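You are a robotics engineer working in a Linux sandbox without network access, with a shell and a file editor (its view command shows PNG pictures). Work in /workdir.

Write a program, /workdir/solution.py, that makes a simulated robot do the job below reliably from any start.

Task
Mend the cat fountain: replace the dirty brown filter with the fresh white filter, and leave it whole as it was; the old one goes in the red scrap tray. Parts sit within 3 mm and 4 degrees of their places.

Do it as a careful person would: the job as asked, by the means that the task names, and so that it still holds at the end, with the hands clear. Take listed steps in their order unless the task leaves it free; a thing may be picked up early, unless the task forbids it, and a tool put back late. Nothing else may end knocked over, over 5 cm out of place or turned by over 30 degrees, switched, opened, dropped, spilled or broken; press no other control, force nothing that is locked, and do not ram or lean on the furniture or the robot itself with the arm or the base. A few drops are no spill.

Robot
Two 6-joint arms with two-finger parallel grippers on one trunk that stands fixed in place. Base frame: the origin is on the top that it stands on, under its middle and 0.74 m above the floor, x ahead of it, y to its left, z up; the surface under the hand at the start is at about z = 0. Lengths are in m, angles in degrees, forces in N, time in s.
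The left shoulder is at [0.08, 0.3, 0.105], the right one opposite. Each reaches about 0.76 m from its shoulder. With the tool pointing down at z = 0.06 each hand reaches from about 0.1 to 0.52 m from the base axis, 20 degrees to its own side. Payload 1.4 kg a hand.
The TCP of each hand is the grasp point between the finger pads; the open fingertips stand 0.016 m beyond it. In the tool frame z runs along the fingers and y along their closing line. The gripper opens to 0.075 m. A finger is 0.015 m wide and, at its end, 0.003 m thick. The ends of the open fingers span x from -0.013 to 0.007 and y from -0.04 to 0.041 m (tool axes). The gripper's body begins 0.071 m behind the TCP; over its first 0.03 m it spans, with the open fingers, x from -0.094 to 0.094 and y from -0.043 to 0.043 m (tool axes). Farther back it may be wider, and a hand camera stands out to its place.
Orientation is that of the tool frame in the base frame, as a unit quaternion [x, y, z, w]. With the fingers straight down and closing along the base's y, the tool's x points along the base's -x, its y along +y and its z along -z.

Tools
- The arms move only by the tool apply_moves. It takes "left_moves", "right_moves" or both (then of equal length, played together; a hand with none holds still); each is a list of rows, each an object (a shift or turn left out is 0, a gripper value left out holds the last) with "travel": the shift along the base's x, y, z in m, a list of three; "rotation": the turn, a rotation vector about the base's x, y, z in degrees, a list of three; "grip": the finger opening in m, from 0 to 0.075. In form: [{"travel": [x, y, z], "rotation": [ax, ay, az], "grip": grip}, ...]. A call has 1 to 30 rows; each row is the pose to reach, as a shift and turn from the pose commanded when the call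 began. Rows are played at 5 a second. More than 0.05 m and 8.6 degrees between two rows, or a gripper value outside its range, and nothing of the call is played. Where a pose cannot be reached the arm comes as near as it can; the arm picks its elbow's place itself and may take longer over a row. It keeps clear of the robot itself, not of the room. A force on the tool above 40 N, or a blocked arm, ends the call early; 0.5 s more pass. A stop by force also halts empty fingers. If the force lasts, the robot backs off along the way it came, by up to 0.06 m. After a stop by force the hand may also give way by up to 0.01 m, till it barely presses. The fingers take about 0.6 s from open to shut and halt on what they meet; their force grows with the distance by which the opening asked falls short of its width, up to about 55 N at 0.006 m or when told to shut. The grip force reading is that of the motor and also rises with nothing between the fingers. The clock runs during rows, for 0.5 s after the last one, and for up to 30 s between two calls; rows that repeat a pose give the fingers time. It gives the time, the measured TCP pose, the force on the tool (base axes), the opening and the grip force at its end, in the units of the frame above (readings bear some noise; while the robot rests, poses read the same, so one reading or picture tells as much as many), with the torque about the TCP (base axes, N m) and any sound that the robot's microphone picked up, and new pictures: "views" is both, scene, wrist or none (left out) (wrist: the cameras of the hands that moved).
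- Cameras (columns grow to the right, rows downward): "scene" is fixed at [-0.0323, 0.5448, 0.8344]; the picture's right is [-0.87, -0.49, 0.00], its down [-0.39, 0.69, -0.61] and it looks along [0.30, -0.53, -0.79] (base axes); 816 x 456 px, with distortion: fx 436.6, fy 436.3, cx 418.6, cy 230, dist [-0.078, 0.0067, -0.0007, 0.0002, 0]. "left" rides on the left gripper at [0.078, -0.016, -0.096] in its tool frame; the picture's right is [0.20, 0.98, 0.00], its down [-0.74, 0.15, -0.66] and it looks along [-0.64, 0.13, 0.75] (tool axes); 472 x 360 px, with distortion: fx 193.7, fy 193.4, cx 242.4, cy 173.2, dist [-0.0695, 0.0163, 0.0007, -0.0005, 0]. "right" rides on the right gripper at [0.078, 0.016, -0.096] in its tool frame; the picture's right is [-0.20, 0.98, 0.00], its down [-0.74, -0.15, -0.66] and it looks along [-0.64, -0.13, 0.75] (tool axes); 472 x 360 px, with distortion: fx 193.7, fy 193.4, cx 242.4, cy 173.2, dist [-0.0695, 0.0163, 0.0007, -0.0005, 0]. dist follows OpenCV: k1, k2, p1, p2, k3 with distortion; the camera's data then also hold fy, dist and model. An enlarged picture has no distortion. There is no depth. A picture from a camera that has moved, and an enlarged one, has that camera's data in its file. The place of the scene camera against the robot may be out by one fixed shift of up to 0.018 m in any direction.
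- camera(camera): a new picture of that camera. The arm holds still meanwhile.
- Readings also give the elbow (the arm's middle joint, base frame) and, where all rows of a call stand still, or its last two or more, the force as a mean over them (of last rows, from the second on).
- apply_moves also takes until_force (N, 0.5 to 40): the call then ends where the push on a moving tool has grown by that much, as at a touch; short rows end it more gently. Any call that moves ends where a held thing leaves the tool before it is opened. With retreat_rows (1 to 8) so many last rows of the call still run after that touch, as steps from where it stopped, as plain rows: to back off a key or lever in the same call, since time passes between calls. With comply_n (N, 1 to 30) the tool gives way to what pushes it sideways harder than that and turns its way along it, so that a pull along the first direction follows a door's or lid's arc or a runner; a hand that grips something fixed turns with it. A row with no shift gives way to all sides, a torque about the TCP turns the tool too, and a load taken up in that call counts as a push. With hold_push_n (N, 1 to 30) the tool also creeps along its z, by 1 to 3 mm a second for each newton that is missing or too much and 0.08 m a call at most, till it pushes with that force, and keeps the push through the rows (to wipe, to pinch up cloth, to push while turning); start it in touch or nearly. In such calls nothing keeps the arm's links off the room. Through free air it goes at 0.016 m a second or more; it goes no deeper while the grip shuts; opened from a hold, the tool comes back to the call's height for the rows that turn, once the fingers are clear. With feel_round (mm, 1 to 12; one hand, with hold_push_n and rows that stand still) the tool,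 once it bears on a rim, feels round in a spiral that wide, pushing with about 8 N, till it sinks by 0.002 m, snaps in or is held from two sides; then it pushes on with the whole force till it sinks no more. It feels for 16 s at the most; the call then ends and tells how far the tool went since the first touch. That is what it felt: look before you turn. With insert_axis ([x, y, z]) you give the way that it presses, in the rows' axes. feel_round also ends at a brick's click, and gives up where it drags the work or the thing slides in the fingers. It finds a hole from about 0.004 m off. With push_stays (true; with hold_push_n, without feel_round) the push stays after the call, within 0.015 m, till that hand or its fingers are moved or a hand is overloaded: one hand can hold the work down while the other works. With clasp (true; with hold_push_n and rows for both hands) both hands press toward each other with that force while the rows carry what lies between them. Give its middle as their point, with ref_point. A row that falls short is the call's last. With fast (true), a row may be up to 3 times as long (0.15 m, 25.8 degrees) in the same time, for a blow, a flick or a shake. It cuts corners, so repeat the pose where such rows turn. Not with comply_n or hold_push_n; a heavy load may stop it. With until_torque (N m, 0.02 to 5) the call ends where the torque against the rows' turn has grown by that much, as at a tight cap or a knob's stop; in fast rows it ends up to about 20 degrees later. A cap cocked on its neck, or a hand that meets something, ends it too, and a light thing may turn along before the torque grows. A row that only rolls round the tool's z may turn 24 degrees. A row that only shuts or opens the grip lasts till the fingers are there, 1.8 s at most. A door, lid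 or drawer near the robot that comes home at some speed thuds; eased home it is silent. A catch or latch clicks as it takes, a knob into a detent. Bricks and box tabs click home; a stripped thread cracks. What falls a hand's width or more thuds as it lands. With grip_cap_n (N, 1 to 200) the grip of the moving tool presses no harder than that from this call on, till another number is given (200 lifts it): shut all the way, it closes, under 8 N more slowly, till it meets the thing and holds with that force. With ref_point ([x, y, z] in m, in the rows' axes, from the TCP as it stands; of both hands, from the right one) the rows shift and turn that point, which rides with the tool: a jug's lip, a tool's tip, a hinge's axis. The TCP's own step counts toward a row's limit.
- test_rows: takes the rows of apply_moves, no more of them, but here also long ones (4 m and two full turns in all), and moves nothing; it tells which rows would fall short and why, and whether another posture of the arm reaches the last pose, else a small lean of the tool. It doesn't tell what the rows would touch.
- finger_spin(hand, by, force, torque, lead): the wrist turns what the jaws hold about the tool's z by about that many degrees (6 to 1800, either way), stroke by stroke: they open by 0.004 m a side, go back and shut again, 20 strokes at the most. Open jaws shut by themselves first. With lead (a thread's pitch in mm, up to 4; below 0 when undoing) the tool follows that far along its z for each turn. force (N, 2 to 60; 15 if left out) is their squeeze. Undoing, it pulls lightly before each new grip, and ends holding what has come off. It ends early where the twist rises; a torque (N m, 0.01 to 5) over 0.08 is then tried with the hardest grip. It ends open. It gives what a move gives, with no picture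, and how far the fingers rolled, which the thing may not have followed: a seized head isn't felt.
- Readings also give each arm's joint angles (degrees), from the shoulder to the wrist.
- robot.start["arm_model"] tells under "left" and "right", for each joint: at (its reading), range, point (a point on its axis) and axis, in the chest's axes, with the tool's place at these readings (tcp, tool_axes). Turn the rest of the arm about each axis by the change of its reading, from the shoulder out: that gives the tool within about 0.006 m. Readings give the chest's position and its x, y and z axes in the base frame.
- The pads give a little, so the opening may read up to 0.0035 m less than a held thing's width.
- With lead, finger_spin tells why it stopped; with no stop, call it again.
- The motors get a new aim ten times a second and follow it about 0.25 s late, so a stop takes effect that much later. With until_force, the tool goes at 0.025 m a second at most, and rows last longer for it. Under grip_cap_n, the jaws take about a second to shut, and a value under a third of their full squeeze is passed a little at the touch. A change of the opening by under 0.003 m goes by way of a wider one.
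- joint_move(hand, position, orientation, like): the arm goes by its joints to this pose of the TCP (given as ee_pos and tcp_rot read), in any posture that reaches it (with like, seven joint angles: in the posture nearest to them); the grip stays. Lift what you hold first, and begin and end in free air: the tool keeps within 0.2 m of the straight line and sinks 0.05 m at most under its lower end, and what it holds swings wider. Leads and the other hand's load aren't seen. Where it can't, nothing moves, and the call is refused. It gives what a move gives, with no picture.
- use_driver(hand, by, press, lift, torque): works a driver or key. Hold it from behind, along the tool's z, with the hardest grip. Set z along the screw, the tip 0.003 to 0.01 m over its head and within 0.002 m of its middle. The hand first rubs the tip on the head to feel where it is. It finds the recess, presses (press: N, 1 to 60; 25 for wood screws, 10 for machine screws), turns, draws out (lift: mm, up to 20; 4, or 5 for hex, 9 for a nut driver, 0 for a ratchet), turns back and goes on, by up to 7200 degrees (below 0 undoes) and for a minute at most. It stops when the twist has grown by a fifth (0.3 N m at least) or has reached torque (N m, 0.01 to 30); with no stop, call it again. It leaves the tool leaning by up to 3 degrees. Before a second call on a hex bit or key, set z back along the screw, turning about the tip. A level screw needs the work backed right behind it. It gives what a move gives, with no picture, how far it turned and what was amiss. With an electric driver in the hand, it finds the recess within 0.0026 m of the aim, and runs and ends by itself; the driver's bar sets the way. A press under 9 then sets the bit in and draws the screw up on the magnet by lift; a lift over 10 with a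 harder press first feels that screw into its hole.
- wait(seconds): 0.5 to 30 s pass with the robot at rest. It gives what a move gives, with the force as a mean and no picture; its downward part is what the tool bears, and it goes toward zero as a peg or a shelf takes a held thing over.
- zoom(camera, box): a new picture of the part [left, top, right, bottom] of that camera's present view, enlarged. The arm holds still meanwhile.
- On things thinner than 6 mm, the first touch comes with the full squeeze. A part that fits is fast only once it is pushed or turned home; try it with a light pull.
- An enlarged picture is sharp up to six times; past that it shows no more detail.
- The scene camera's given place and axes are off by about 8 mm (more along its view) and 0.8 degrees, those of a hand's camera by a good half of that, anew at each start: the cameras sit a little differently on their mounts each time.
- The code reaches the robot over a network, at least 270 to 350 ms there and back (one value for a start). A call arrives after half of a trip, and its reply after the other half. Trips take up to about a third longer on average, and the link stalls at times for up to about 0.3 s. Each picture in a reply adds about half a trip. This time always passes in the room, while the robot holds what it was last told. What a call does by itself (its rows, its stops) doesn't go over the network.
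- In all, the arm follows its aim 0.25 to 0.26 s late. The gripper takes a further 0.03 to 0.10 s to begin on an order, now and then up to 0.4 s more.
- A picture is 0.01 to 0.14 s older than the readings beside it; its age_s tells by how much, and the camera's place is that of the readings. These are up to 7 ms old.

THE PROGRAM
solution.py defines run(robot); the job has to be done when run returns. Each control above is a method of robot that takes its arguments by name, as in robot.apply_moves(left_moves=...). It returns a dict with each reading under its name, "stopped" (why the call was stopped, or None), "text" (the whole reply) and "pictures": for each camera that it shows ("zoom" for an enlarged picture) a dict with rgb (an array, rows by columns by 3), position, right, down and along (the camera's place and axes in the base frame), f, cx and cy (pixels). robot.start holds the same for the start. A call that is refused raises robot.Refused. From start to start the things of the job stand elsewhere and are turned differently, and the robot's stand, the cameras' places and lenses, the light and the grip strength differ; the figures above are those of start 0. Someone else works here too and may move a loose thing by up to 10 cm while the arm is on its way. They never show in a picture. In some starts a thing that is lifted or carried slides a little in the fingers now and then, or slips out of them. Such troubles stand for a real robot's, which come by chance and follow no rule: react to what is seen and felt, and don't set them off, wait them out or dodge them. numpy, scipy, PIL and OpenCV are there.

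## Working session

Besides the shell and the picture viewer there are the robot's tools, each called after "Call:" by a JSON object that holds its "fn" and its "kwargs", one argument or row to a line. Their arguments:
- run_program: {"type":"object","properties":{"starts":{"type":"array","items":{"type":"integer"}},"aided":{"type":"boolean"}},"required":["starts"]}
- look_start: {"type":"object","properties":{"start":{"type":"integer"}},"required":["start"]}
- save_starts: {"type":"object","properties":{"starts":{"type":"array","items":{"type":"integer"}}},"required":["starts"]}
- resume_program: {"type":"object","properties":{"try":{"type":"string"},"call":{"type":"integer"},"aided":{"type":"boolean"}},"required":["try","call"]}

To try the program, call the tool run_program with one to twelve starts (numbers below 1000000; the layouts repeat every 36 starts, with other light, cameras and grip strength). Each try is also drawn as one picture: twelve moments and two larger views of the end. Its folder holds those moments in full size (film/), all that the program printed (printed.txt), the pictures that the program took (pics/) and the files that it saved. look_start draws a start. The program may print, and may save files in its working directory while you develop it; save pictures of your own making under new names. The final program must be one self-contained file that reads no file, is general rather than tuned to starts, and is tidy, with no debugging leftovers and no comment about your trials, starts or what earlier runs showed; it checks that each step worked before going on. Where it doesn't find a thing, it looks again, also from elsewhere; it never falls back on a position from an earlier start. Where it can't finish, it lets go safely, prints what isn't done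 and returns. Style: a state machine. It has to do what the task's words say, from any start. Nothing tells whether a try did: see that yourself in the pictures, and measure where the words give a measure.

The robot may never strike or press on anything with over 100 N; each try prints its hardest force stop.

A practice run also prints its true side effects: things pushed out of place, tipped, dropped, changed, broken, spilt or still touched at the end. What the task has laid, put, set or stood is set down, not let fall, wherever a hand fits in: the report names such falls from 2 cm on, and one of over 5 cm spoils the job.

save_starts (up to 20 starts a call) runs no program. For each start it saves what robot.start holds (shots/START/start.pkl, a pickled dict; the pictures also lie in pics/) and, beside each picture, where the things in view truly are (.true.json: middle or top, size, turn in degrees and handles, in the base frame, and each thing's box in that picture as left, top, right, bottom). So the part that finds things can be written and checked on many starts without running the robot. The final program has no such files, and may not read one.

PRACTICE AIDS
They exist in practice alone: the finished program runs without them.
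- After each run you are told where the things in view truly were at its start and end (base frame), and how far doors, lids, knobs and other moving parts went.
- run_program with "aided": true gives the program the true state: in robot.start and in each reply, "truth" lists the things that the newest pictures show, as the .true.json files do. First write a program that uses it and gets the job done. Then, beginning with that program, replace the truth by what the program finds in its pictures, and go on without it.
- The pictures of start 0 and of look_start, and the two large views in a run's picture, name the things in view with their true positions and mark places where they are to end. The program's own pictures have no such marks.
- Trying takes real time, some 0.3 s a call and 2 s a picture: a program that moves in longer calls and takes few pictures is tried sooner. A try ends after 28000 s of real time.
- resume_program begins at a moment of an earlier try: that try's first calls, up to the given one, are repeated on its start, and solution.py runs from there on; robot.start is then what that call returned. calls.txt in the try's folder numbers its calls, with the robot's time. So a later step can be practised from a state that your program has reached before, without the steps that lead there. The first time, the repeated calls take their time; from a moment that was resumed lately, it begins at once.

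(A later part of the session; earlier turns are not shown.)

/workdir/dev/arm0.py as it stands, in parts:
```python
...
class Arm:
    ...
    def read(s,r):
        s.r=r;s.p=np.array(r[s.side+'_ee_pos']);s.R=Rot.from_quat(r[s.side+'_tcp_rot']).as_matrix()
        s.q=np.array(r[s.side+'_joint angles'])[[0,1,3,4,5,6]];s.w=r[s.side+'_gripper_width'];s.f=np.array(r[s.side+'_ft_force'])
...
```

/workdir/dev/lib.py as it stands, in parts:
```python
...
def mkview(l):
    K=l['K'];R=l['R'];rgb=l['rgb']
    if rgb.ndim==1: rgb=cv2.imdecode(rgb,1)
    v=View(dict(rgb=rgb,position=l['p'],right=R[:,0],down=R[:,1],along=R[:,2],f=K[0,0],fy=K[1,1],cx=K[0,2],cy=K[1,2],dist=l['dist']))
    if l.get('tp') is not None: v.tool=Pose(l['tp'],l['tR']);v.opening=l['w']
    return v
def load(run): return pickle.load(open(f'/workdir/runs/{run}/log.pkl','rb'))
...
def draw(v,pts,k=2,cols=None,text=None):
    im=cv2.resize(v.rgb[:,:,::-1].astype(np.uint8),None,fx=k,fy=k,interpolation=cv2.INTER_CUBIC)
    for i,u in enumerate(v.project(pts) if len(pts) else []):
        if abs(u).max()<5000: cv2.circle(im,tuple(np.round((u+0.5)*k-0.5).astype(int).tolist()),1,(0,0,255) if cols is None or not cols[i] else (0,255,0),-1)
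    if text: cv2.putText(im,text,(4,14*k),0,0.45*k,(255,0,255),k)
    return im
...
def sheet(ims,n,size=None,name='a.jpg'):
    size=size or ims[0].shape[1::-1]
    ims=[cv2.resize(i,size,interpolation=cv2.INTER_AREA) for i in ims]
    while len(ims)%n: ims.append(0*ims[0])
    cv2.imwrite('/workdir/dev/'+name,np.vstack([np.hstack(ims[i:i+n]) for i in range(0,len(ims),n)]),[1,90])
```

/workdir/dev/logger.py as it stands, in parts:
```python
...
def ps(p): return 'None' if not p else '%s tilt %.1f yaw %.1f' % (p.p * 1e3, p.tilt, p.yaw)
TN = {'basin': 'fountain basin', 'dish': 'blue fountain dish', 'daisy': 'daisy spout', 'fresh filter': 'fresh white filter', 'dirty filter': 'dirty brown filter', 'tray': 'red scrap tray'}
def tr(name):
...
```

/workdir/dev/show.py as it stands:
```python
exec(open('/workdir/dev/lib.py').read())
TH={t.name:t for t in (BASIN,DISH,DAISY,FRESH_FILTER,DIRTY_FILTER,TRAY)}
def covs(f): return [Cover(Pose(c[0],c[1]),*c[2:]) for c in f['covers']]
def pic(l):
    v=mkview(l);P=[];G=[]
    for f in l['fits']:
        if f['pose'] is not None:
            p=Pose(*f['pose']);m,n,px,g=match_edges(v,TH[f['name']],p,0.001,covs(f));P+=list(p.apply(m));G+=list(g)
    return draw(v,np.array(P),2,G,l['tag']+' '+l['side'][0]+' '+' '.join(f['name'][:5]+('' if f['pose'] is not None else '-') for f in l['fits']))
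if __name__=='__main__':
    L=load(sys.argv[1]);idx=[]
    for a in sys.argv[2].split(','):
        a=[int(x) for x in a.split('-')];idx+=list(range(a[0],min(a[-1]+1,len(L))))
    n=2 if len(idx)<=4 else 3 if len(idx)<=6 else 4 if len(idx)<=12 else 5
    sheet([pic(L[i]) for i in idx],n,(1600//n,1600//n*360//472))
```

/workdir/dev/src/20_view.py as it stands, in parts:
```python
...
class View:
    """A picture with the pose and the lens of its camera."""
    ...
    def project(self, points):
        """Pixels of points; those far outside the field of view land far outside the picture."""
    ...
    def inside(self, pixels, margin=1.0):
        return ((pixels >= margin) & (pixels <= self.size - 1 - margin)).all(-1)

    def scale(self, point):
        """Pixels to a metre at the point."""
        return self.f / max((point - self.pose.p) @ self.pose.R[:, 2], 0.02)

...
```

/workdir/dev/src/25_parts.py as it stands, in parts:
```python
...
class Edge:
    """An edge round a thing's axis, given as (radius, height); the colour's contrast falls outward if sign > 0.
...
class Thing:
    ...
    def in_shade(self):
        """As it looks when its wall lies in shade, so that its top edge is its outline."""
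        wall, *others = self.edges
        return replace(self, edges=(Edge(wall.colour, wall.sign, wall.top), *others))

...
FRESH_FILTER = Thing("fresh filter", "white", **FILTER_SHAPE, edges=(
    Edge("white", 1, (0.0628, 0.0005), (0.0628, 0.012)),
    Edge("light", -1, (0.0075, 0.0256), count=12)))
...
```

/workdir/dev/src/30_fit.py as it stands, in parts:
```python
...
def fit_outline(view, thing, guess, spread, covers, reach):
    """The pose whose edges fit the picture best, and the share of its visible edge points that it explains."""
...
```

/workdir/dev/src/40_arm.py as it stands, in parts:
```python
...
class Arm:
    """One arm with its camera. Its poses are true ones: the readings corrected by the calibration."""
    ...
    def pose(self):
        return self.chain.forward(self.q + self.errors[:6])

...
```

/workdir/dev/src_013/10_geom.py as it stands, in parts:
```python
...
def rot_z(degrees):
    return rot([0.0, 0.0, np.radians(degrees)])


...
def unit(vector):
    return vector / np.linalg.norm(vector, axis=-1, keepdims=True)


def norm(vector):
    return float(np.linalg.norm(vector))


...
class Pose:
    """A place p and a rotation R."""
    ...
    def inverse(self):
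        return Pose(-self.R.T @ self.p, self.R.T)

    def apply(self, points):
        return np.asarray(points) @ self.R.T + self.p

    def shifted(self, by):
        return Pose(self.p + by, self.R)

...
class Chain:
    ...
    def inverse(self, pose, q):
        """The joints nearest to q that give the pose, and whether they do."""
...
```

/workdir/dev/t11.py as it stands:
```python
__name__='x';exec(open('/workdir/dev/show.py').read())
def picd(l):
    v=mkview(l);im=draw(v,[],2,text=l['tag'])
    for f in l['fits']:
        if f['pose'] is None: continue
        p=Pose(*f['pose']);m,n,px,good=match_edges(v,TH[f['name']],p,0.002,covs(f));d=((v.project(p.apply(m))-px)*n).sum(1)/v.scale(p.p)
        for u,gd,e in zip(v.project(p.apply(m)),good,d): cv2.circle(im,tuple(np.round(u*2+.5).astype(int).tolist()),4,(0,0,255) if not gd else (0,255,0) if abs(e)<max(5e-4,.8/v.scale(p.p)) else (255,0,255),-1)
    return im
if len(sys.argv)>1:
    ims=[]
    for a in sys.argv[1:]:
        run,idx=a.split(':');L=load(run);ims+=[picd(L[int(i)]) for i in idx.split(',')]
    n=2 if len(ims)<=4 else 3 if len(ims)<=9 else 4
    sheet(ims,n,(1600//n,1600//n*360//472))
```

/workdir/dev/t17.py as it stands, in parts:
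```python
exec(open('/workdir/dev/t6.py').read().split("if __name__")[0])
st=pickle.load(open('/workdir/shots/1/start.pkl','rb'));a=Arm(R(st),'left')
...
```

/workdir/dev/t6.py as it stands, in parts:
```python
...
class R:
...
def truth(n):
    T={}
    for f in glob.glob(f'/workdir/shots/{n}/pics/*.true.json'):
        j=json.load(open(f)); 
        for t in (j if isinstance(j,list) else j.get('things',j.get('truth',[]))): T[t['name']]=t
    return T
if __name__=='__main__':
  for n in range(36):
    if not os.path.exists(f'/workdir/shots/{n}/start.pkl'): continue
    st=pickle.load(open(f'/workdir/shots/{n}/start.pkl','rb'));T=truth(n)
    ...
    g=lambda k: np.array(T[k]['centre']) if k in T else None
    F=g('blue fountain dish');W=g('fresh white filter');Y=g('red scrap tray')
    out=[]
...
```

```bash
cd /workdir/dev && grep -n -A22 "^CARRY" ../runs/014_start25/log.txt | cut -c1-190 | head -40; echo; grep -A14 "TROUBLE.*slipped" ../runs/014_start28/log.txt | cut -c1-190 | head -30
```

```text
69:CARRY ('daisy', 'aside')  call 98 t=141
70-   !! apply_moves stopped in row 30 (right hand): the held thing left the tool; the commanded pose is now the measured one | heard: thud / stopped in row 30 (right hand): the held thing l
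71-  TROUBLE Trouble('the right arm was stopped (stopped in row 30 (right hand): the held thing left the tool; the commanded pose is now the measured one)')
72-LIFT ('daisy', 'aside')  call 99 t=149
73-  TROUBLE Trouble('the daisy slipped out of the fingers')
74-FIND ('daisy', 'aside')  call 99 t=149
75-   grip 0.0475 -> 0.0475
76-   #34 r daisy: None guess [234.  -35.6 137.7]  [true [195, -341] z 12 tilt 180 yaw 173.0]
77-   #34 r daisy~: None guess [234.  -35.6 137.7]  [true [195, -341] z 12 tilt 180 yaw 173.0]
78-   #36 r daisy~: None guess [-16. 764.   0.]  [true [195, -341] z 12 tilt 180 yaw 173.0]
79-   #37 r daisy~: None guess [ 296. -156.  112.]  [true [195, -341] z 12 tilt 180 yaw 173.0]
80-   #38 r daisy~: None guess [440.  76.   0.]  [true [195, -341] z 12 tilt 180 yaw 173.0]
81-   #39 r daisy~: None guess [ 472. -272.    0.]  [true [195, -341] z 12 tilt 180 yaw 173.0]
82-   #40 l daisy: None guess [234.  -35.6 137.7]  [true [195, -341] z 12 tilt 180 yaw 173.0]
83-   #40 l daisy~: None guess [234.  -35.6 137.7]  [true [195, -341] z 12 tilt 180 yaw 173.0]
84-   #42 l daisy~: None guess [324. -84.  90.]  [true [195, -341] z 12 tilt 180 yaw 173.0]
85-   #43 l daisy~: None guess [300. -56. 112.]  [true [195, -341] z 12 tilt 180 yaw 173.0]
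86-   #44 l daisy~: None guess [ 108. -768.    0.]  [true [195, -341] z 12 tilt 180 yaw 173.0]
87-   #45 l daisy~: None guess [  56. -216.    0.]  [true [195, -341] z 12 tilt 180 yaw 173.0]
88-   #46 l daisy: None guess [234.  -35.6 137.7]  [true [195, -341] z 12 tilt 180 yaw 173.0]
89-   #46 l daisy~: None guess [234.  -35.6 137.7]  [true [195, -341] z 12 tilt 180 yaw 173.0]
90-   #48 l daisy~: None guess [328. 724.   0.]  [true [195, -341] z 12 tilt 180 yaw 173.0]
91-   #49 r daisy: None guess [234.  -35.6 137.7]  [true [195, -341] z 12 tilt 180 yaw 173.0]

  TROUBLE Trouble('the dish slipped out of the fingers')
FIND ('dish', 'aside')  call 127 t=197
   grip 0.0586 -> 0.0588
   #44 l dish: None guess [246.7  63.5 137.4]  [true [251, 518] z 0 tilt 0 yaw 14.0]
   #44 l dish~: None guess [246.7  63.5 137.4]  [true [251, 518] z 0 tilt 0 yaw 14.0]
   #46 r dish: None guess [246.7  63.5 137.4]  [true [251, 518] z 0 tilt 0 yaw 14.0]
   #46 r dish~: None guess [246.7  63.5 137.4]  [true [251, 518] z 0 tilt 0 yaw 14.0]
   #48 l dish: None guess [246.7  63.5 137.4]  [true [251, 518] z 0 tilt 0 yaw 14.0]
   #48 l dish~: None guess [246.7  63.5 137.4]  [true [251, 518] z 0 tilt 0 yaw 14.0]
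   #50 l dish~: [255.6 521.3   2.9] tilt 1.2 yaw -5.8 d=[-4.4  1.3  2.9]  [true [251, 518] z 0 tilt 0 yaw 14.0]
PLAN ('dish', 'aside')  call 139 t=222
  TROUBLE Trouble('neither arm can take the dish aside')
FIND ('dish', 'aside')  call 148 t=242
   grip 0.0586 -> 0.0588
   #56 l dish: [247.3 523.9  -0.1] tilt 2.3 yaw -5.8 d=[-8.3  2.5 -3. ]  [true [251, 518] z 0 tilt 0 yaw 14.0]
```

```bash
cd /workdir/dev && python3 - <<'EOF'
__name__='x';exec(open('/workdir/dev/show.py').read())
L=load('014_start25')
P=np.array([0.195,-0.341,0.03]);c=[]
for i,l in enumerate(L[34:110],34):
    v=mkview(l);u=v.project(P)
    if v.inside(u,25): c.append((v.scale(P),i))
c.sort(reverse=True);print(c[:8])
ims=[draw(mkview(L[i]),[],2,text=L[i]['tag']) for _,i in c[:3]]
fs=sorted(glob.glob('/workdir/runs/014_start25/film/*'));print(fs[-3:])
ims.append(cv2.imread(fs[-1]))
sheet(ims,2,(800,600))
print(json.dumps(L[40]['truth'].get('daisy spout')))
EOF
```

```text
[(np.float64(2345.1236721853847), 82), (np.float64(1986.6775349240122), 59), (np.float64(1983.5698287562423), 96), (np.float64(409.27377296054664), 41), (np.float64(407.9917792277259), 78), (np.float64(351.8557542337623), 55), (np.float64(350.5863124872585), 92)]
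['/workdir/runs/014_start25/film/09_447s.png', '/workdir/runs/014_start25/film/10_619s.png', '/workdir/runs/014_start25/film/11_706s.png']
{"name": "daisy spout", "centre": [0.195, -0.341, 0.03], "size": [0.07, 0.07, 0.036], "yaw": 173.0, "tilt": 180, "foot_top_z": [0.012, 0.048]}
```

View /workdir/dev/a.jpg

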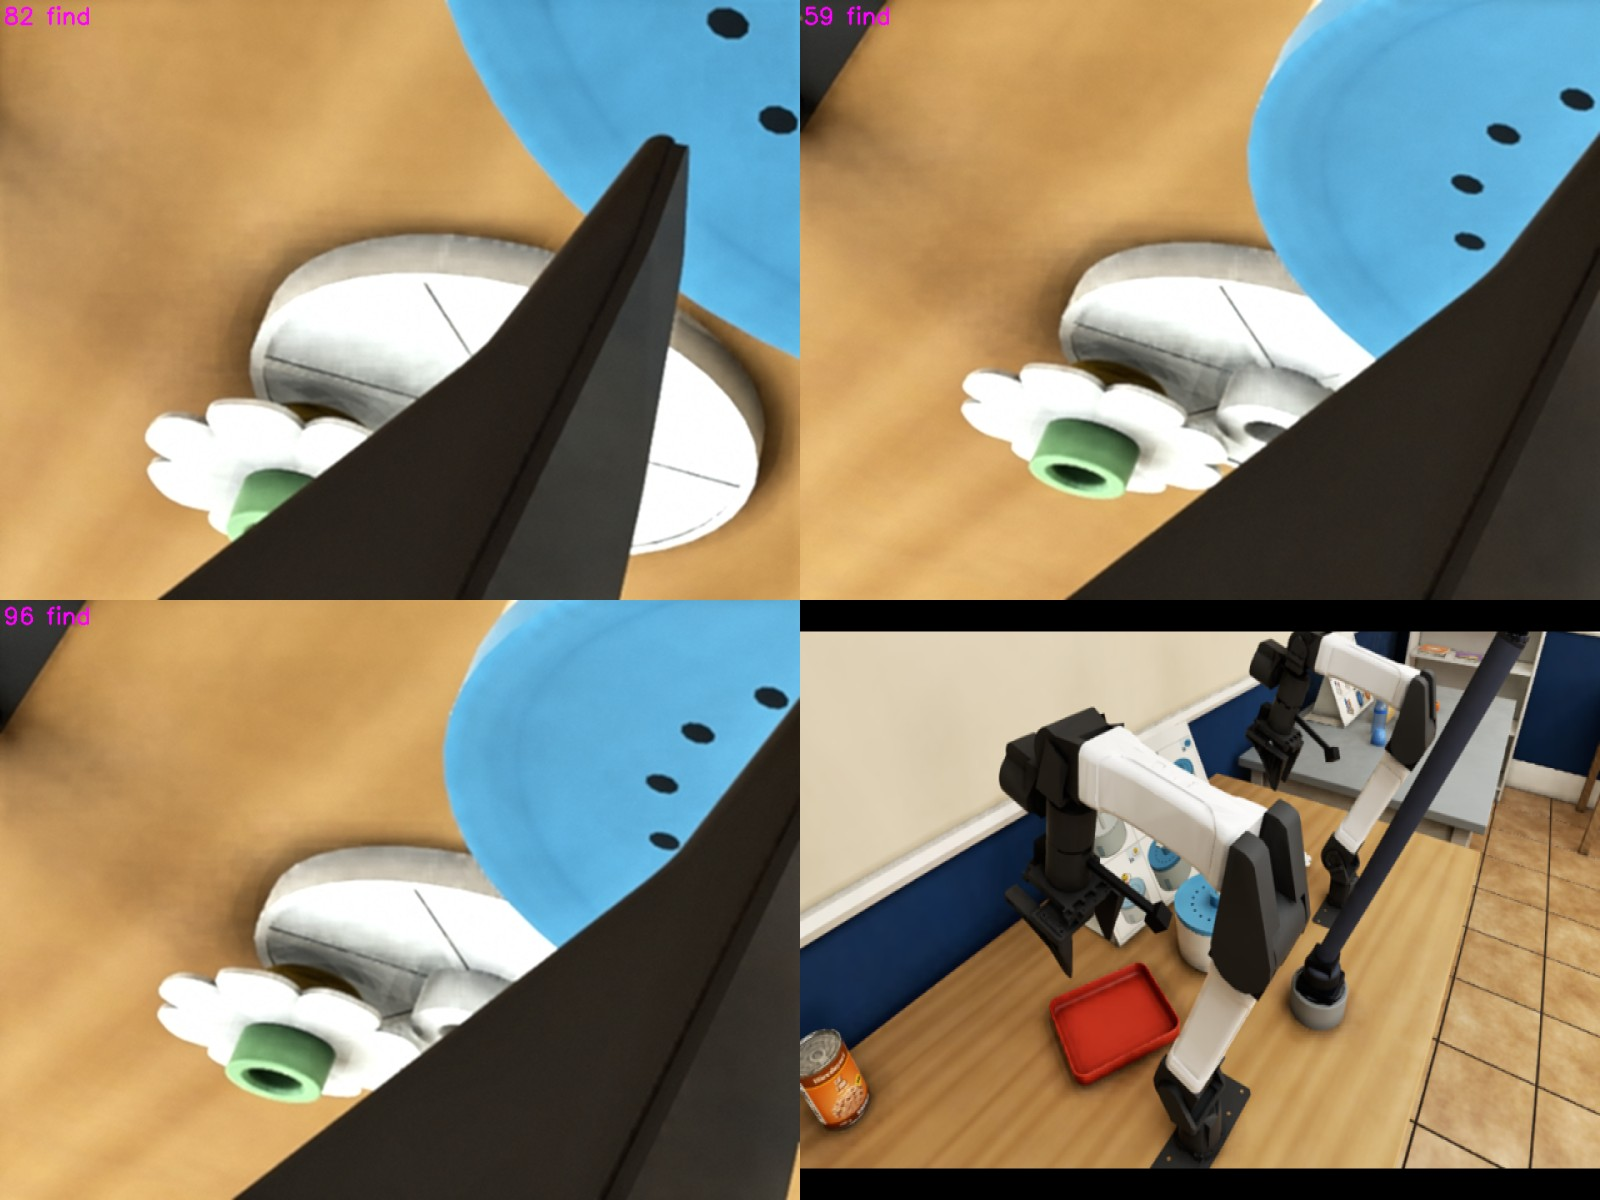

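```bash
cd /workdir/dev && awk '/^THREAD/{n++} n==1' ../runs/014_start71/log.txt | grep -v "basin" | cut -c1-175 | head -36; grep -B4 -A1 "TROUBLE.*met something" ../runs/014_start71/log.txt | cut -c1-175; grep "cal \|tips" ../runs/014_start71/log.txt | tail -5| cut -c1-170; echo; grep "test:" ../runs/014_start12/log.txt | cut -c1-260 | head -8
```

```text
THREAD ('fresh filter', 'onto the pipe')  call 273 t=442
   #79 l fresh filter: [230.9  15.5 140.5] tilt 0.3 yaw 21.3 d=[ 5.   0.7 -1.3]  [true [235, 8] z 142 tilt 0 yaw 80.0]
  => [ -3.3   1.4 141.9] tilt 0.3 yaw 21.3
   #80 l fresh filter: [233.5  17.3 131.6] tilt 0.5 yaw 21.0 d=[ 3.9  1.4 -1.6]  [true [237, 10] z 133 tilt 0 yaw 80.0]
  => [ -0.8   3.2 132.9] tilt 0.2 yaw 21.0
   #81 l fresh filter: [234.   15.3 129.6] tilt 0.5 yaw 21.1 d=[ 3.3  2.4 -0.3]  [true [238, 6] z 130 tilt 0 yaw 80.0]
  => [ -0.3   1.2 130.9] tilt 0.3 yaw 21.1
   #82 l fresh filter: [234.6  11.9 125. ] tilt 0.1 yaw 21.0 d=[ 3.8  1.2 -1. ]  [true [238, 4] z 126 tilt 0 yaw 80.0]
  => [  0.4  -2.2 126.2] tilt 0.3 yaw 21.0
   #83 l fresh filter: [235.6   5.9 123.8] tilt 1.4 yaw 19.3 d=[ 7.8 -6.  -5.4]  [true [237, 4] z 129 tilt 0 yaw 80.0]
  => [  1.3  -8.2 125.1] tilt 1.6 yaw 19.3
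   #84 l fresh filter: [231.1  20.  135.3] tilt 1.7 yaw 20.1 d=[ 5.  -0.2 -0.9]  [true [234, 13] z 134 tilt 1 yaw 80.0]
  => [ -3.2   5.8 136.4] tilt 1.5 yaw 20.1
   #85 l fresh filter: [235.2  10.7 129.4] tilt 0.7 yaw 20.0 d=[ 5.7 -4.9 -4.8]  [true [237, 9] z 134 tilt 1 yaw 80.0]
  => [  0.8  -3.4 130.5] tilt 0.8 yaw 20.0
   lower r=0.36: False off [ 0.8 -0.9  5.8] lags [-1.3, 5.8]
   #86 l fresh filter: [234.9  18.8 124.1] tilt 1.6 yaw 19.9 d=[ 5.3  0.6 -1.3]  [true [238, 11] z 123 tilt 1 yaw 79.0]
  => [  0.5   4.6 125.3] tilt 1.5 yaw 19.9
   #87 r fresh filter: [227.6  17.6 129.5] tilt 2.2 yaw 25.0 d=[-0.9 -0.3  0.1]  [true [236, 11] z 130 tilt 0 yaw 80.0]
   #88 l fresh filter: [232.4  19.  128.6] tilt 0.3 yaw 21.0 d=[ 4.8  1.4 -1. ]  [true [236, 11] z 130 tilt 0 yaw 80.0]
  => [ -2.    4.7 129.7] tilt 0.1 yaw 21.0
   #89 l fresh filter: [233.8  16.6 128.3] tilt 0.3 yaw 21.0 d=[ 3.9  1.6 -1. ]  [true [237, 9] z 129 tilt 0 yaw 80.0]
  => [ -0.6   2.3 129.4] tilt 0.3 yaw 21.0
   #90 l fresh filter: [233.9  14.4 130.4] tilt 0.3 yaw 20.9 d=[ 2.8  2.7 -0.5]  [true [238, 6] z 131 tilt 0 yaw 80.0]
  => [ -0.5   0.1 131.6] tilt 0.0 yaw 20.9
   #91 l fresh filter: [236.   11.9 126.6] tilt 0.2 yaw 20.7 d=[ 3.4  1.2 -0.5]  [true [239, 4] z 128 tilt 0 yaw 79.0]
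  => [  1.6  -2.4 127.8] tilt 0.3 yaw 20.7
   #92 l fresh filter: [235.7   5.7 122.5] tilt 1.7 yaw 19.1 d=[ 7.5 -4.9 -5. ]  [true [237, 3] z 127 tilt 0 yaw 79.0]
  => [  1.2  -8.6 123.8] tilt 1.9 yaw 19.1
   #93 l fresh filter: [232.2  18.6 133.2] tilt 1.5 yaw 21.1 d=[ 5.6  0.3 -1.3]  [true [235, 11] z 133 tilt 1 yaw 80.0]
  => [ -2.4   4.3 134.5] tilt 1.3 yaw 21.1
   #94 l fresh filter: [232.7  17.7 132.7] tilt 1.1 yaw 21.3 d=[ 4.   1.4 -0.8]  [true [236, 10] z 133 tilt 1 yaw 80.0]
  => [ -1.9   3.5 133.9] tilt 0.8 yaw 21.3
   lower r=0.35: False off [0.1 0.7 3.4] lags [3.4, 3.4]
   #95 l fresh filter: [236.6  10.2 113.8] tilt 1.1 yaw 19.8 d=[ 5.7 -3.5 -5.2]  [true [238, 7] z 119 tilt 0 yaw 79.0]
  => [  2.   -4.2 115.1] tilt 1.2 yaw 19.8
   #315 l dish: [257.4 534.8  -4.6] tilt 1.5 yaw 114.2 d=[-0.3  2.2 -0.4]  [true [295, 525] z 0 tilt 0 yaw 12.0]
   plan left ('lean 15', '[229.2  14.4  80. ] tilt 0.0 yaw 5.7', 'r 0.31 0.33')
GRASP ('dish', 'onto the pipe')  call 743 t=1025
   lower r=0.30: True off [-1.7  1.2  8.7] lags [-0.3, 2.9, 3.0, 4.2, 5.2, 8.7]
  TROUBLE Trouble('the hand met something over the dish')
FIND ('dish', 'onto the pipe')  call 749 t=1038
--
   test: left hand would fall short: row 4 (row 4: joint 4 at its end (1 is at the shoulder); short by 0.356 m and 92.0 degrees; another posture of the arm reaches the last po
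   plan left ('lean 15', '[227.9  14.7 112. ] tilt 0.0 yaw -4.5', 'r 0.29 0.33')
GRASP ('daisy', 'onto the pipe')  call 835 t=1167
   lower r=0.29: True off [ 4.1 -5.8 17.1] lags [-3.5, -2.1, 2.3, 0.6, 7.1]
  TROUBLE Trouble('the hand met something over the daisy')
FIND ('daisy', 'onto the pipe')  call 840 t=1178
   cal right [-0.  -0.2  1.4 -1.7  1.2  3.4 -3.8  6.4  1.2  0.3 -0.2  0. ] worst 2.3
   cal left [-3.4  0.9  1.1  4.3 -0.9  0.8 -4.1 -2.4  2.4  0.1  0.1 -0.1] worst 2.2
   cal left [-3.1  0.8  1.4  4.5 -0.9  1.4 -4.  -2.4  2.4  0.1 -0.1 -0.1] worst 2.2
   cal left [-2.9  0.4  2.2  4.4 -0.9  1.9 -4.  -2.4  2.3  0.1 -0.2 -0.1] worst 2.6
   cal left [-2.9  0.6  1.9  4.4 -1.   1.6 -4.  -2.4  2.3  0.1 -0.3 -0.1] worst 4.0

   test: left hand would fall short: row 1, 2 (row 1: joint 4 at its end (1 is at the shoulder); short by 0.239 m and 62.0 degrees; another posture of the arm reaches the last pose)
   test: left hand would fall short: row 1, 2 (row 1: joint 4 at its end (1 is at the shoulder); short by 0.259 m and 70.0 degrees; another posture of the arm reaches the last pose)
   test: left hand would fall short: row 1, 2 (row 1: joint 4 at its end (1 is at the shoulder); short by 0.267 m and 73.0 degrees; another posture of the arm reaches the last pose)
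   test: left hand would fall short: row 1, 2 (row 1: joint 4 at its end (1 is at the shoulder); short by 0.3 m and 81.0 degrees; another posture of the arm reaches the last pose)
   test: left hand would fall short: row 1, 2 (row 1: joint 4 at its end (1 is at the shoulder); short by 0.331 m and 86.0 degrees; another posture of the arm reaches the last pose)
   test: left hand would fall short: row 1, 2 (row 1: joint 4 at its end (1 is at the shoulder); short by 0.239 m and 62.0 degrees; another posture of the arm reaches the last pose)
   test: left hand would fall short: row 1, 2 (row 1: joint 4 at its end (1 is at the shoulder); short by 0.259 m and 70.0 degrees; another posture of the arm reaches the last pose)
   test: left hand would fall short: row 1, 2 (row 1: joint 4 at its end (1 is at the shoulder); short by 0.267 m and 73.0 degrees; another posture of the arm reaches the last pose)
```

```bash
cd /workdir/dev && python3 t11.py 014_start71:81,83,85,95
```

```text
(no output)
```

View /workdir/dev/a.jpg

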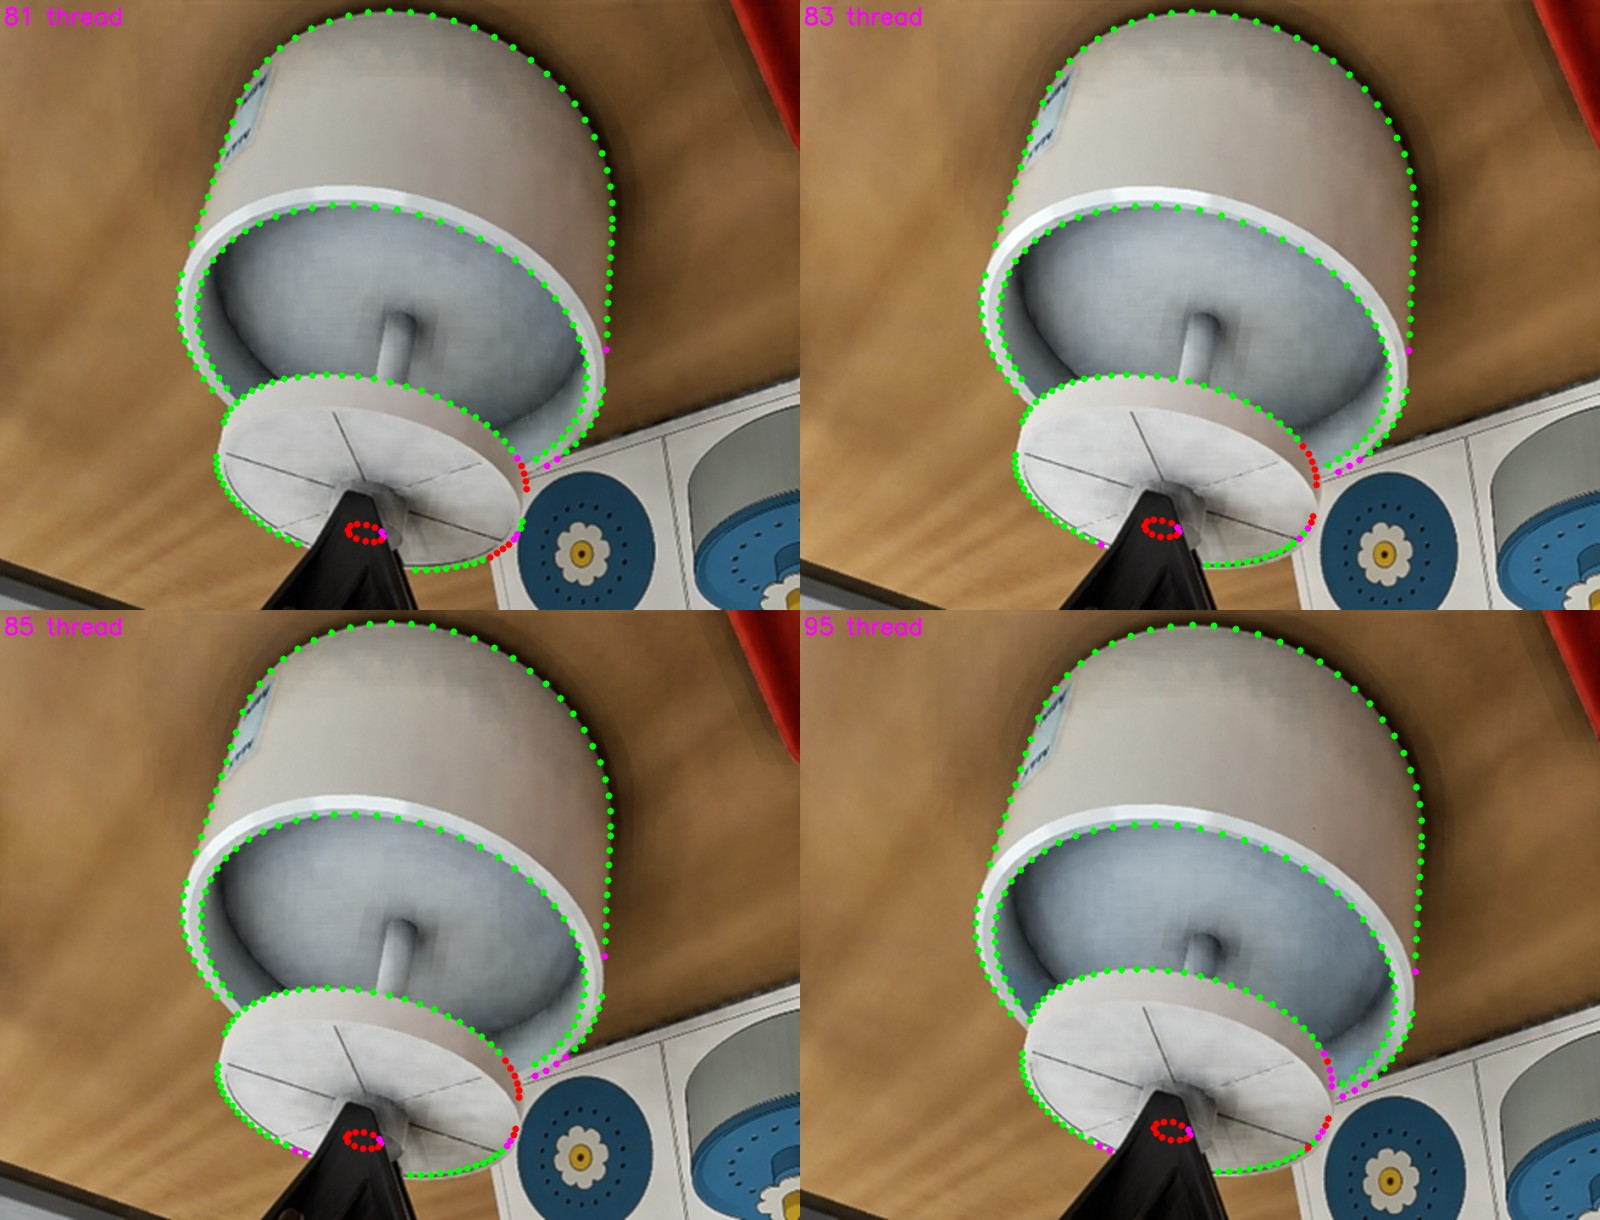

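```bash
cd /workdir/dev && cat > t19.py <<'EOF'
# fresh filter variants on the watcher's pictures
__name__='x';exec(open('/workdir/dev/show.py').read())
F0=FRESH_FILTER
V={'old':F0}
for r,z in ((0.0596,0.012),(0.060,0.0118)):
    V['%.4f'%r]=replace(F0,edges=F0.edges+(Edge("light",-1,(r,z),far_only=True),))
D=[]
for r in sorted(glob.glob('/workdir/runs/01[34]*')):
    run=os.path.basename(r);n=0
    for i,l in enumerate(load(run)):
        fs={f['name']:f for f in l['fits']}
        if 'fresh filter' in fs and 'basin' in fs and fs['basin']['pose'] is not None:
            n+=1
            if n>25: continue
            t=l['truth'];tf=t['fresh white filter'];rel=np.array([*tf['centre'][:2],tf['centre'][2]-0.013])-[*t['fountain basin']['centre'][:2],0]
            D.append((run,i,mkview(l),fs['fresh filter'],Pose(*fs['basin']['pose']),rel))
spread=np.array([.01,.01,.005,.04,.04,1e-4])
for k,th in V.items():
    E=[];S=[]
    for run,i,v,f,b,rel in D:
        p,s=max((fit_outline(v,look,Pose(*f['guess']),spread,[],0.007) for look in (th,th.in_shade())),key=lambda a:a[1])
        e=((b@Pose([0,0,0],rot_z(-b.yaw))).inverse().apply(p.p)-rel)*1e3;E.append(norm(e[:2]));S.append(s)
        if norm(e[:2])>2.6 or s<0.65: print('  ',k,run,i,e,'%.2f'%s)
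    print(k,len(E),np.percentile(E,[50,90,99]),np.percentile(S,[1,10,50])*100)
EOF
python3 t19.py
```

```text
   old 014_start71 79 [-0.3  0.4 -0.1] 0.64
   old 014_start71 83 [ 2.3 -5.2 -4.9] 0.68
   old 014_start71 85 [ 1.8 -5.4 -4.5] 0.65
   old 014_start71 92 [ 2.2 -4.6 -4.2] 0.65
   old 014_start71 95 [ 2.  -4.2 -3.9] 0.68
   old 014_start71 102 [ 2.1 -4.5 -4.5] 0.68
old 119 [0.7 1.2 5.6] [65.3 67.6 75.3]
0.0596 119 [1.1 1.7 2. ] [70.8 73.2 79.8]
   0.0600 014_start71 79 [-2.   4.7  2.1] 0.69
0.0600 119 [0.9 1.3 1.7] [70.5 73.2 80.2]
```

```bash
cd /workdir/dev && python3 - <<'EOF'
s=open('t19.py').read()
s=s.replace("((0.0596,0.012),(0.060,0.0118))","((0.060,0.012),(0.0603,0.012))")
s=s[:s.index("for k,th in V.items()")]+'''
for k,th in V.items():
  for multi in (0,1):
    E=[];S=[];A=[]
    for run,i,v,f,b,rel in D:
        g=Pose(*f['guess']);ray=unit(g.p-v.pose.p)
        p,s=max((fit_outline(v,look,g.shifted(d*ray),spread,[],0.007) for look in (th,th.in_shade()) for d in ((0,-.007,.007) if multi else (0,))),key=lambda a:a[1])
        e=((b@Pose([0,0,0],rot_z(-b.yaw))).inverse().apply(p.p)-rel)*1e3;E.append(norm(e[:2]));S.append(s);A.append(e[:2]@unit(ray[:2]))
        if norm(e[:2])>2.6 or s<0.65: print('  ',k,run,i,e,'%.2f'%s)
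    print(k,multi,len(E),np.percentile(E,[50,90,99]),np.percentile(S,[1,10,50])*100,'along %.2f'%np.median(A))
'''
open('t19.py','w').write(s)
EOF
python3 t19.py | grep -v "^   old"
```

```text
old 0 119 [0.7 1.2 5.6] [65.3 67.6 75.3] along -0.27
old 1 119 [0.7 1.5 6.8] [66.3 68.  75.3] along -0.26
   0.0600 014_start71 79 [-2.   4.8  2.1] 0.69
0.0600 0 119 [0.8 1.2 1.9] [69.9 73.3 80.6] along -0.61
   0.0600 014_start71 99 [-0.4  2.8  1.2] 0.71
0.0600 1 119 [0.8 1.2 1.6] [71.2 73.6 80.6] along -0.57
   0.0603 014_start71 79 [-1.8  4.4  1.8] 0.71
   0.0603 014_start71 99 [-0.7  3.9  1.8] 0.69
0.0603 0 119 [0.7 1.  3.5] [69.7 72.8 79.8] along -0.17
0.0603 1 119 [0.7 1.1 1.7] [70.  73.3 80.2] along -0.17
```

```bash
cd /workdir && ls runs/014_start25; sed -n '97,101p' runs/014_start25/calls.txt | cut -c1-300; grep -h "plan \|#3[23]" runs/014_start25/log.txt | cut -c1-170 | head; cd dev; python3 - <<'EOF'
__name__='x';exec(open('/workdir/dev/show.py').read())
for run in ('014_start42','014_start28','013_start65'):
    T=open(f'/workdir/runs/{run}/log.txt').read().split('\n')
    for i,l in enumerate(T):
        if 'TROUBLE' in l and 'slipped' in l:
            j=max(k for k in range(i) if T[k].startswith('GRASP'))
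            print(run,[x[:60] for x in T[j:i] if x[:1].isupper()],[x[x.index('[true'):] for x in T[j:i] if '[true' in x][-1:],[x[x.index('[true'):] for x in T[i:i+9] if '[true' in x][:1])
EOF
```

```text
calls.txt
film
film.png
log.pkl
log.txt
pics
printed.txt
solution.py
97 141.2 s apply_moves
98 141.5 s zoom
99 149.0 s apply_moves
100 151.2 s apply_moves
101 158.3 s apply_moves
   plan right ('lean 19', '[  64. -592.    0.] tilt 0.0 yaw -145.6', 'r 0.32 0.29')
   plan right ('lean 19', '[  64. -592.    0.] tilt 0.0 yaw -131.2', 'r 0.32 0.29')
   #32 r daisy: [235.1 -33.4 113. ] tilt 0.2 yaw 15.0 d=[ 0.3 -0.   0.6]  [true [232, -36] z 112 tilt 0 yaw -121.0]
   #33 r daisy: [234.  -35.6 137.7] tilt 0.2 yaw 14.6 d=[ 0.1 -0.  -0.4]  [true [230, -39] z 138 tilt 0 yaw -121.0]
014_start42 ["GRASP ('dish', 'onto the pipe')  call 293 t=456", "LIFT ('dish', 'onto the pipe')  call 321 t=496", "LIFT ('dish', 'onto the pipe')  call 322 t=499"] ['[true [267, -550] z 0 tilt 0 yaw -175.0]'] ['[true [266, -551] z 0 tilt 0 yaw -176.0]']
014_start42 ["GRASP ('dish', 'onto the pipe')  call 329 t=508", "LIFT ('dish', 'onto the pipe')  call 358 t=548", "CARRY ('dish', 'onto the pipe')  call 360 t=553", "LIFT ('dish', 'onto the pipe')  call 361 t=557"] ['[true [263, -548] z 133 tilt 0 yaw -176.0]'] ['[true [258, -425] z 0 tilt 0 yaw -152.0]']
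014_start42 ["GRASP ('daisy', 'onto the pipe')  call 450 t=687", "LIFT ('daisy', 'onto the pipe')  call 476 t=723", "CARRY ('daisy', 'onto the pipe')  call 478 t=728", "LIFT ('daisy', 'onto the pipe')  call 479 t=730"] ['[true [110, -552] z 0 tilt 1 yaw 152.0]'] ['[true [111, -553] z 0 tilt 0 yaw 152.0]']
014_start28 ["GRASP ('dish', 'aside')  call 106 t=163", "LIFT ('dish', 'aside')  call 124 t=187", "CARRY ('dish', 'aside')  call 126 t=190"] ['[true [243, 65] z 137 tilt 0 yaw -82.0]'] ['[true [251, 518] z 0 tilt 0 yaw 14.0]']
013_start65 ["GRASP ('fresh filter', 'onto the pipe')  call 246 t=400", "LIFT ('fresh filter', 'onto the pipe')  call 275 t=440", "LIFT ('fresh filter', 'onto the pipe')  call 276 t=444"] ['[true [439, -253] z 0 tilt 0 yaw -3.0]'] ['[true [436, -252] z 0 tilt 0 yaw 3.0]']
```

```bash
cd /workdir/dev && cat > t20.py <<'EOF'
exec(open('/workdir/dev/t6.py').read().split("if __name__")[0])
def px(p): return (int(200-p[1]*260),int(215-p[0]*260))
ims=[]
for n in range(36):
    if not os.path.exists(f'/workdir/shots/{n}/start.pkl'): continue
    T=truth(n);im=np.full((240,400,3),255,np.uint8)
    for s in (.3,-.3):
        cv2.circle(im,px((.08,s)),14,(0,0,0),-1)
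        for r in (.21,.43): cv2.circle(im,px((.08,s)),int(r*260),(200,200,200),1)
    for k,t in T.items():
        if 'centre' not in t: continue
        c=t['centre'];col={'red scrap tray':(0,0,255),'blue fountain dish':(255,100,0),'fresh white filter':(0,160,0)}.get(k,(120,120,120))
        if k in('red scrap tray','leaflet'):
            q=np.array([[a*t['size'][0]/2,b*t['size'][1]/2,0] for a,b in((1,1),(1,-1),(-1,-1),(-1,1))])@rot_z(t['yaw']).T+c
            cv2.polylines(im,[np.array([px(p) for p in q])],True,col,2)
        else: cv2.circle(im,px(c),int(t['size'][0]/2*260),col,2)
    cv2.putText(im,str(n),(5,20),0,.7,(0,0,0),2);cv2.rectangle(im,(0,0),(399,239),(0,0,0),1);ims.append(im)
sheet(ims,6,(300,180))
EOF
python3 t20.py
```

```text
(no output)
```

View /workdir/dev/a.jpg

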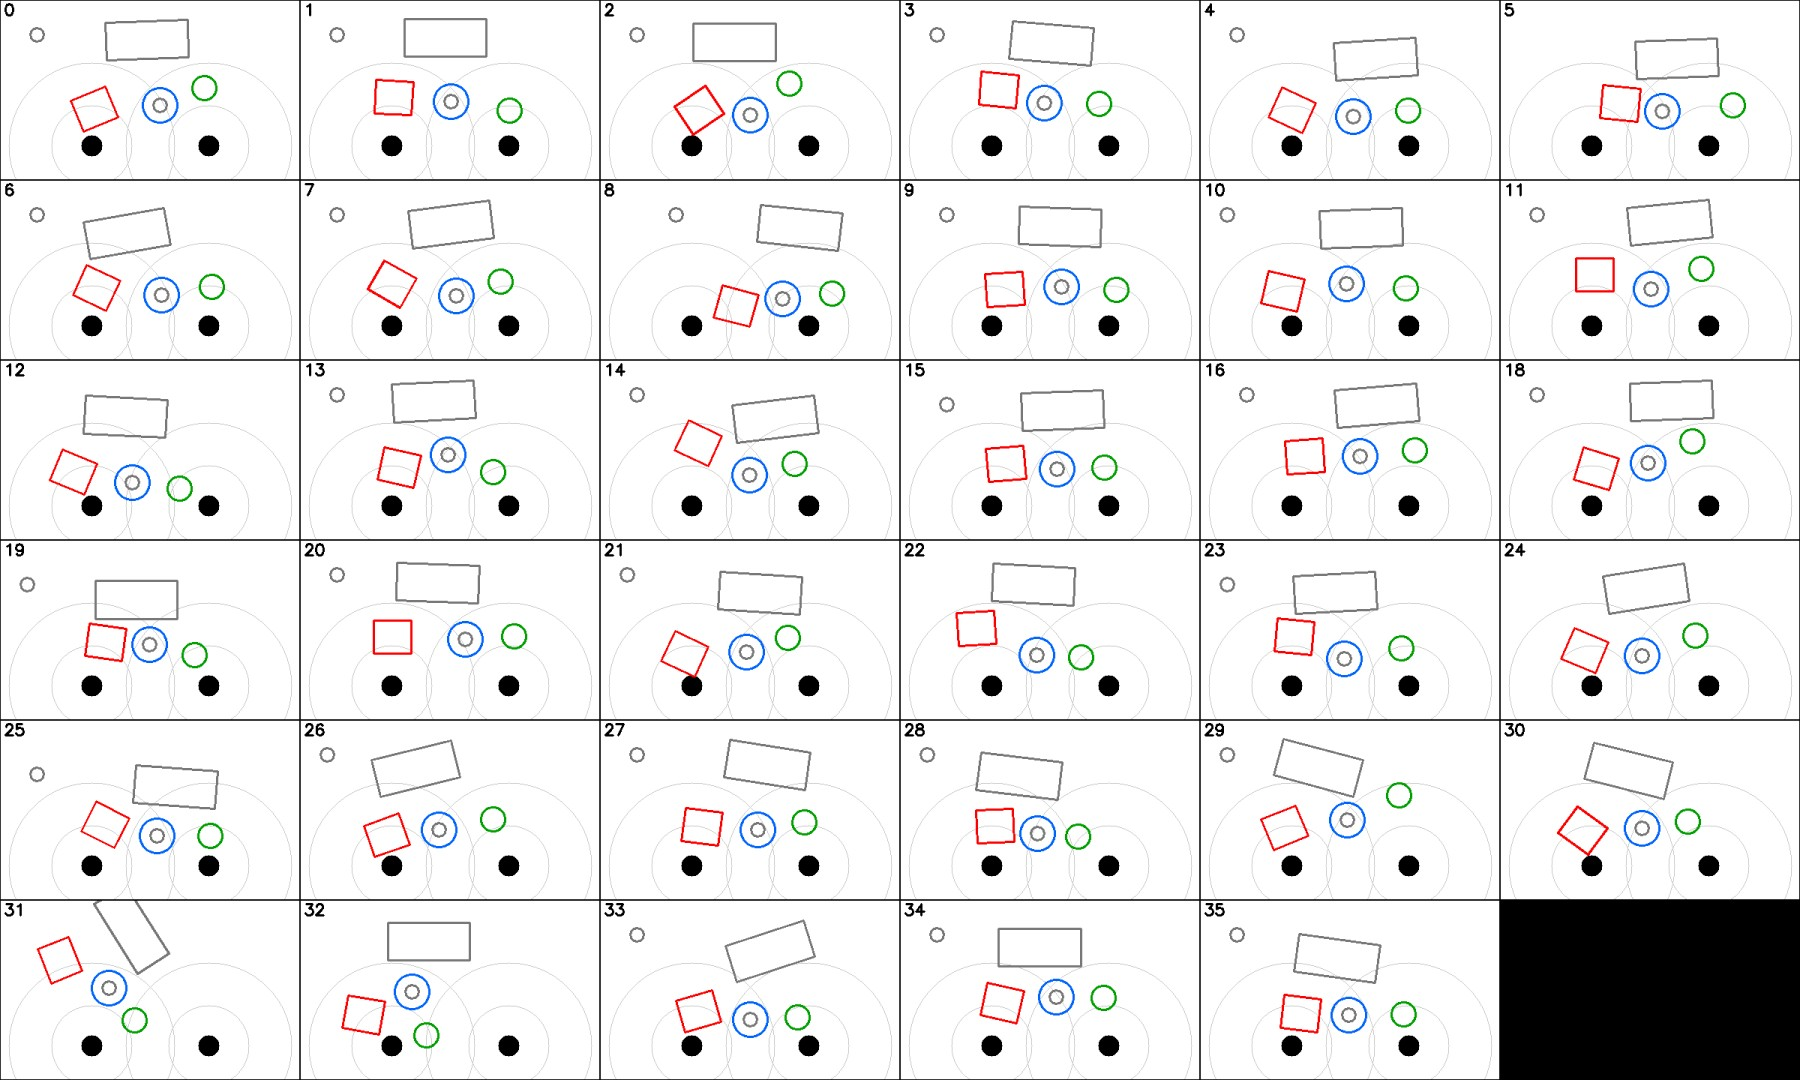

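```bash
cd /workdir/dev && python3 - <<'EOF'
exec(open('/workdir/dev/t6.py').read().split("if __name__")[0])
ims=[]
for n in (1,3):
    st=pickle.load(open(f'/workdir/shots/{n}/start.pkl','rb'));v=View(st['pictures']['scene']);a=Arm(R(st),'left')
    im=cv2.resize(v.rgb[:,:,::-1].astype(np.uint8),None,fx=4,fy=4,interpolation=cv2.INTER_CUBIC)
    for (x,y),col in (((.094,.043),(0,255,0)),((.043,.094),(255,0,255))):
        for z in(-.071,-.101):
            q=v.project(a.pose.apply([[x,y,z],[x,-y,z],[-x,-y,z],[-x,y,z]]))*4
            cv2.polylines(im,[q.astype(int)],True,col,1)
    c=(v.project(a.pose.apply([0,0,-.07]))*4).astype(int)
    ims.append(im[max(c[1]-300,0):max(c[1]-300,0)+600,max(c[0]-400,0):max(c[0]-400,0)+800])
sheet(ims,2,(800,600))
EOF
```

```text
(no output)
```

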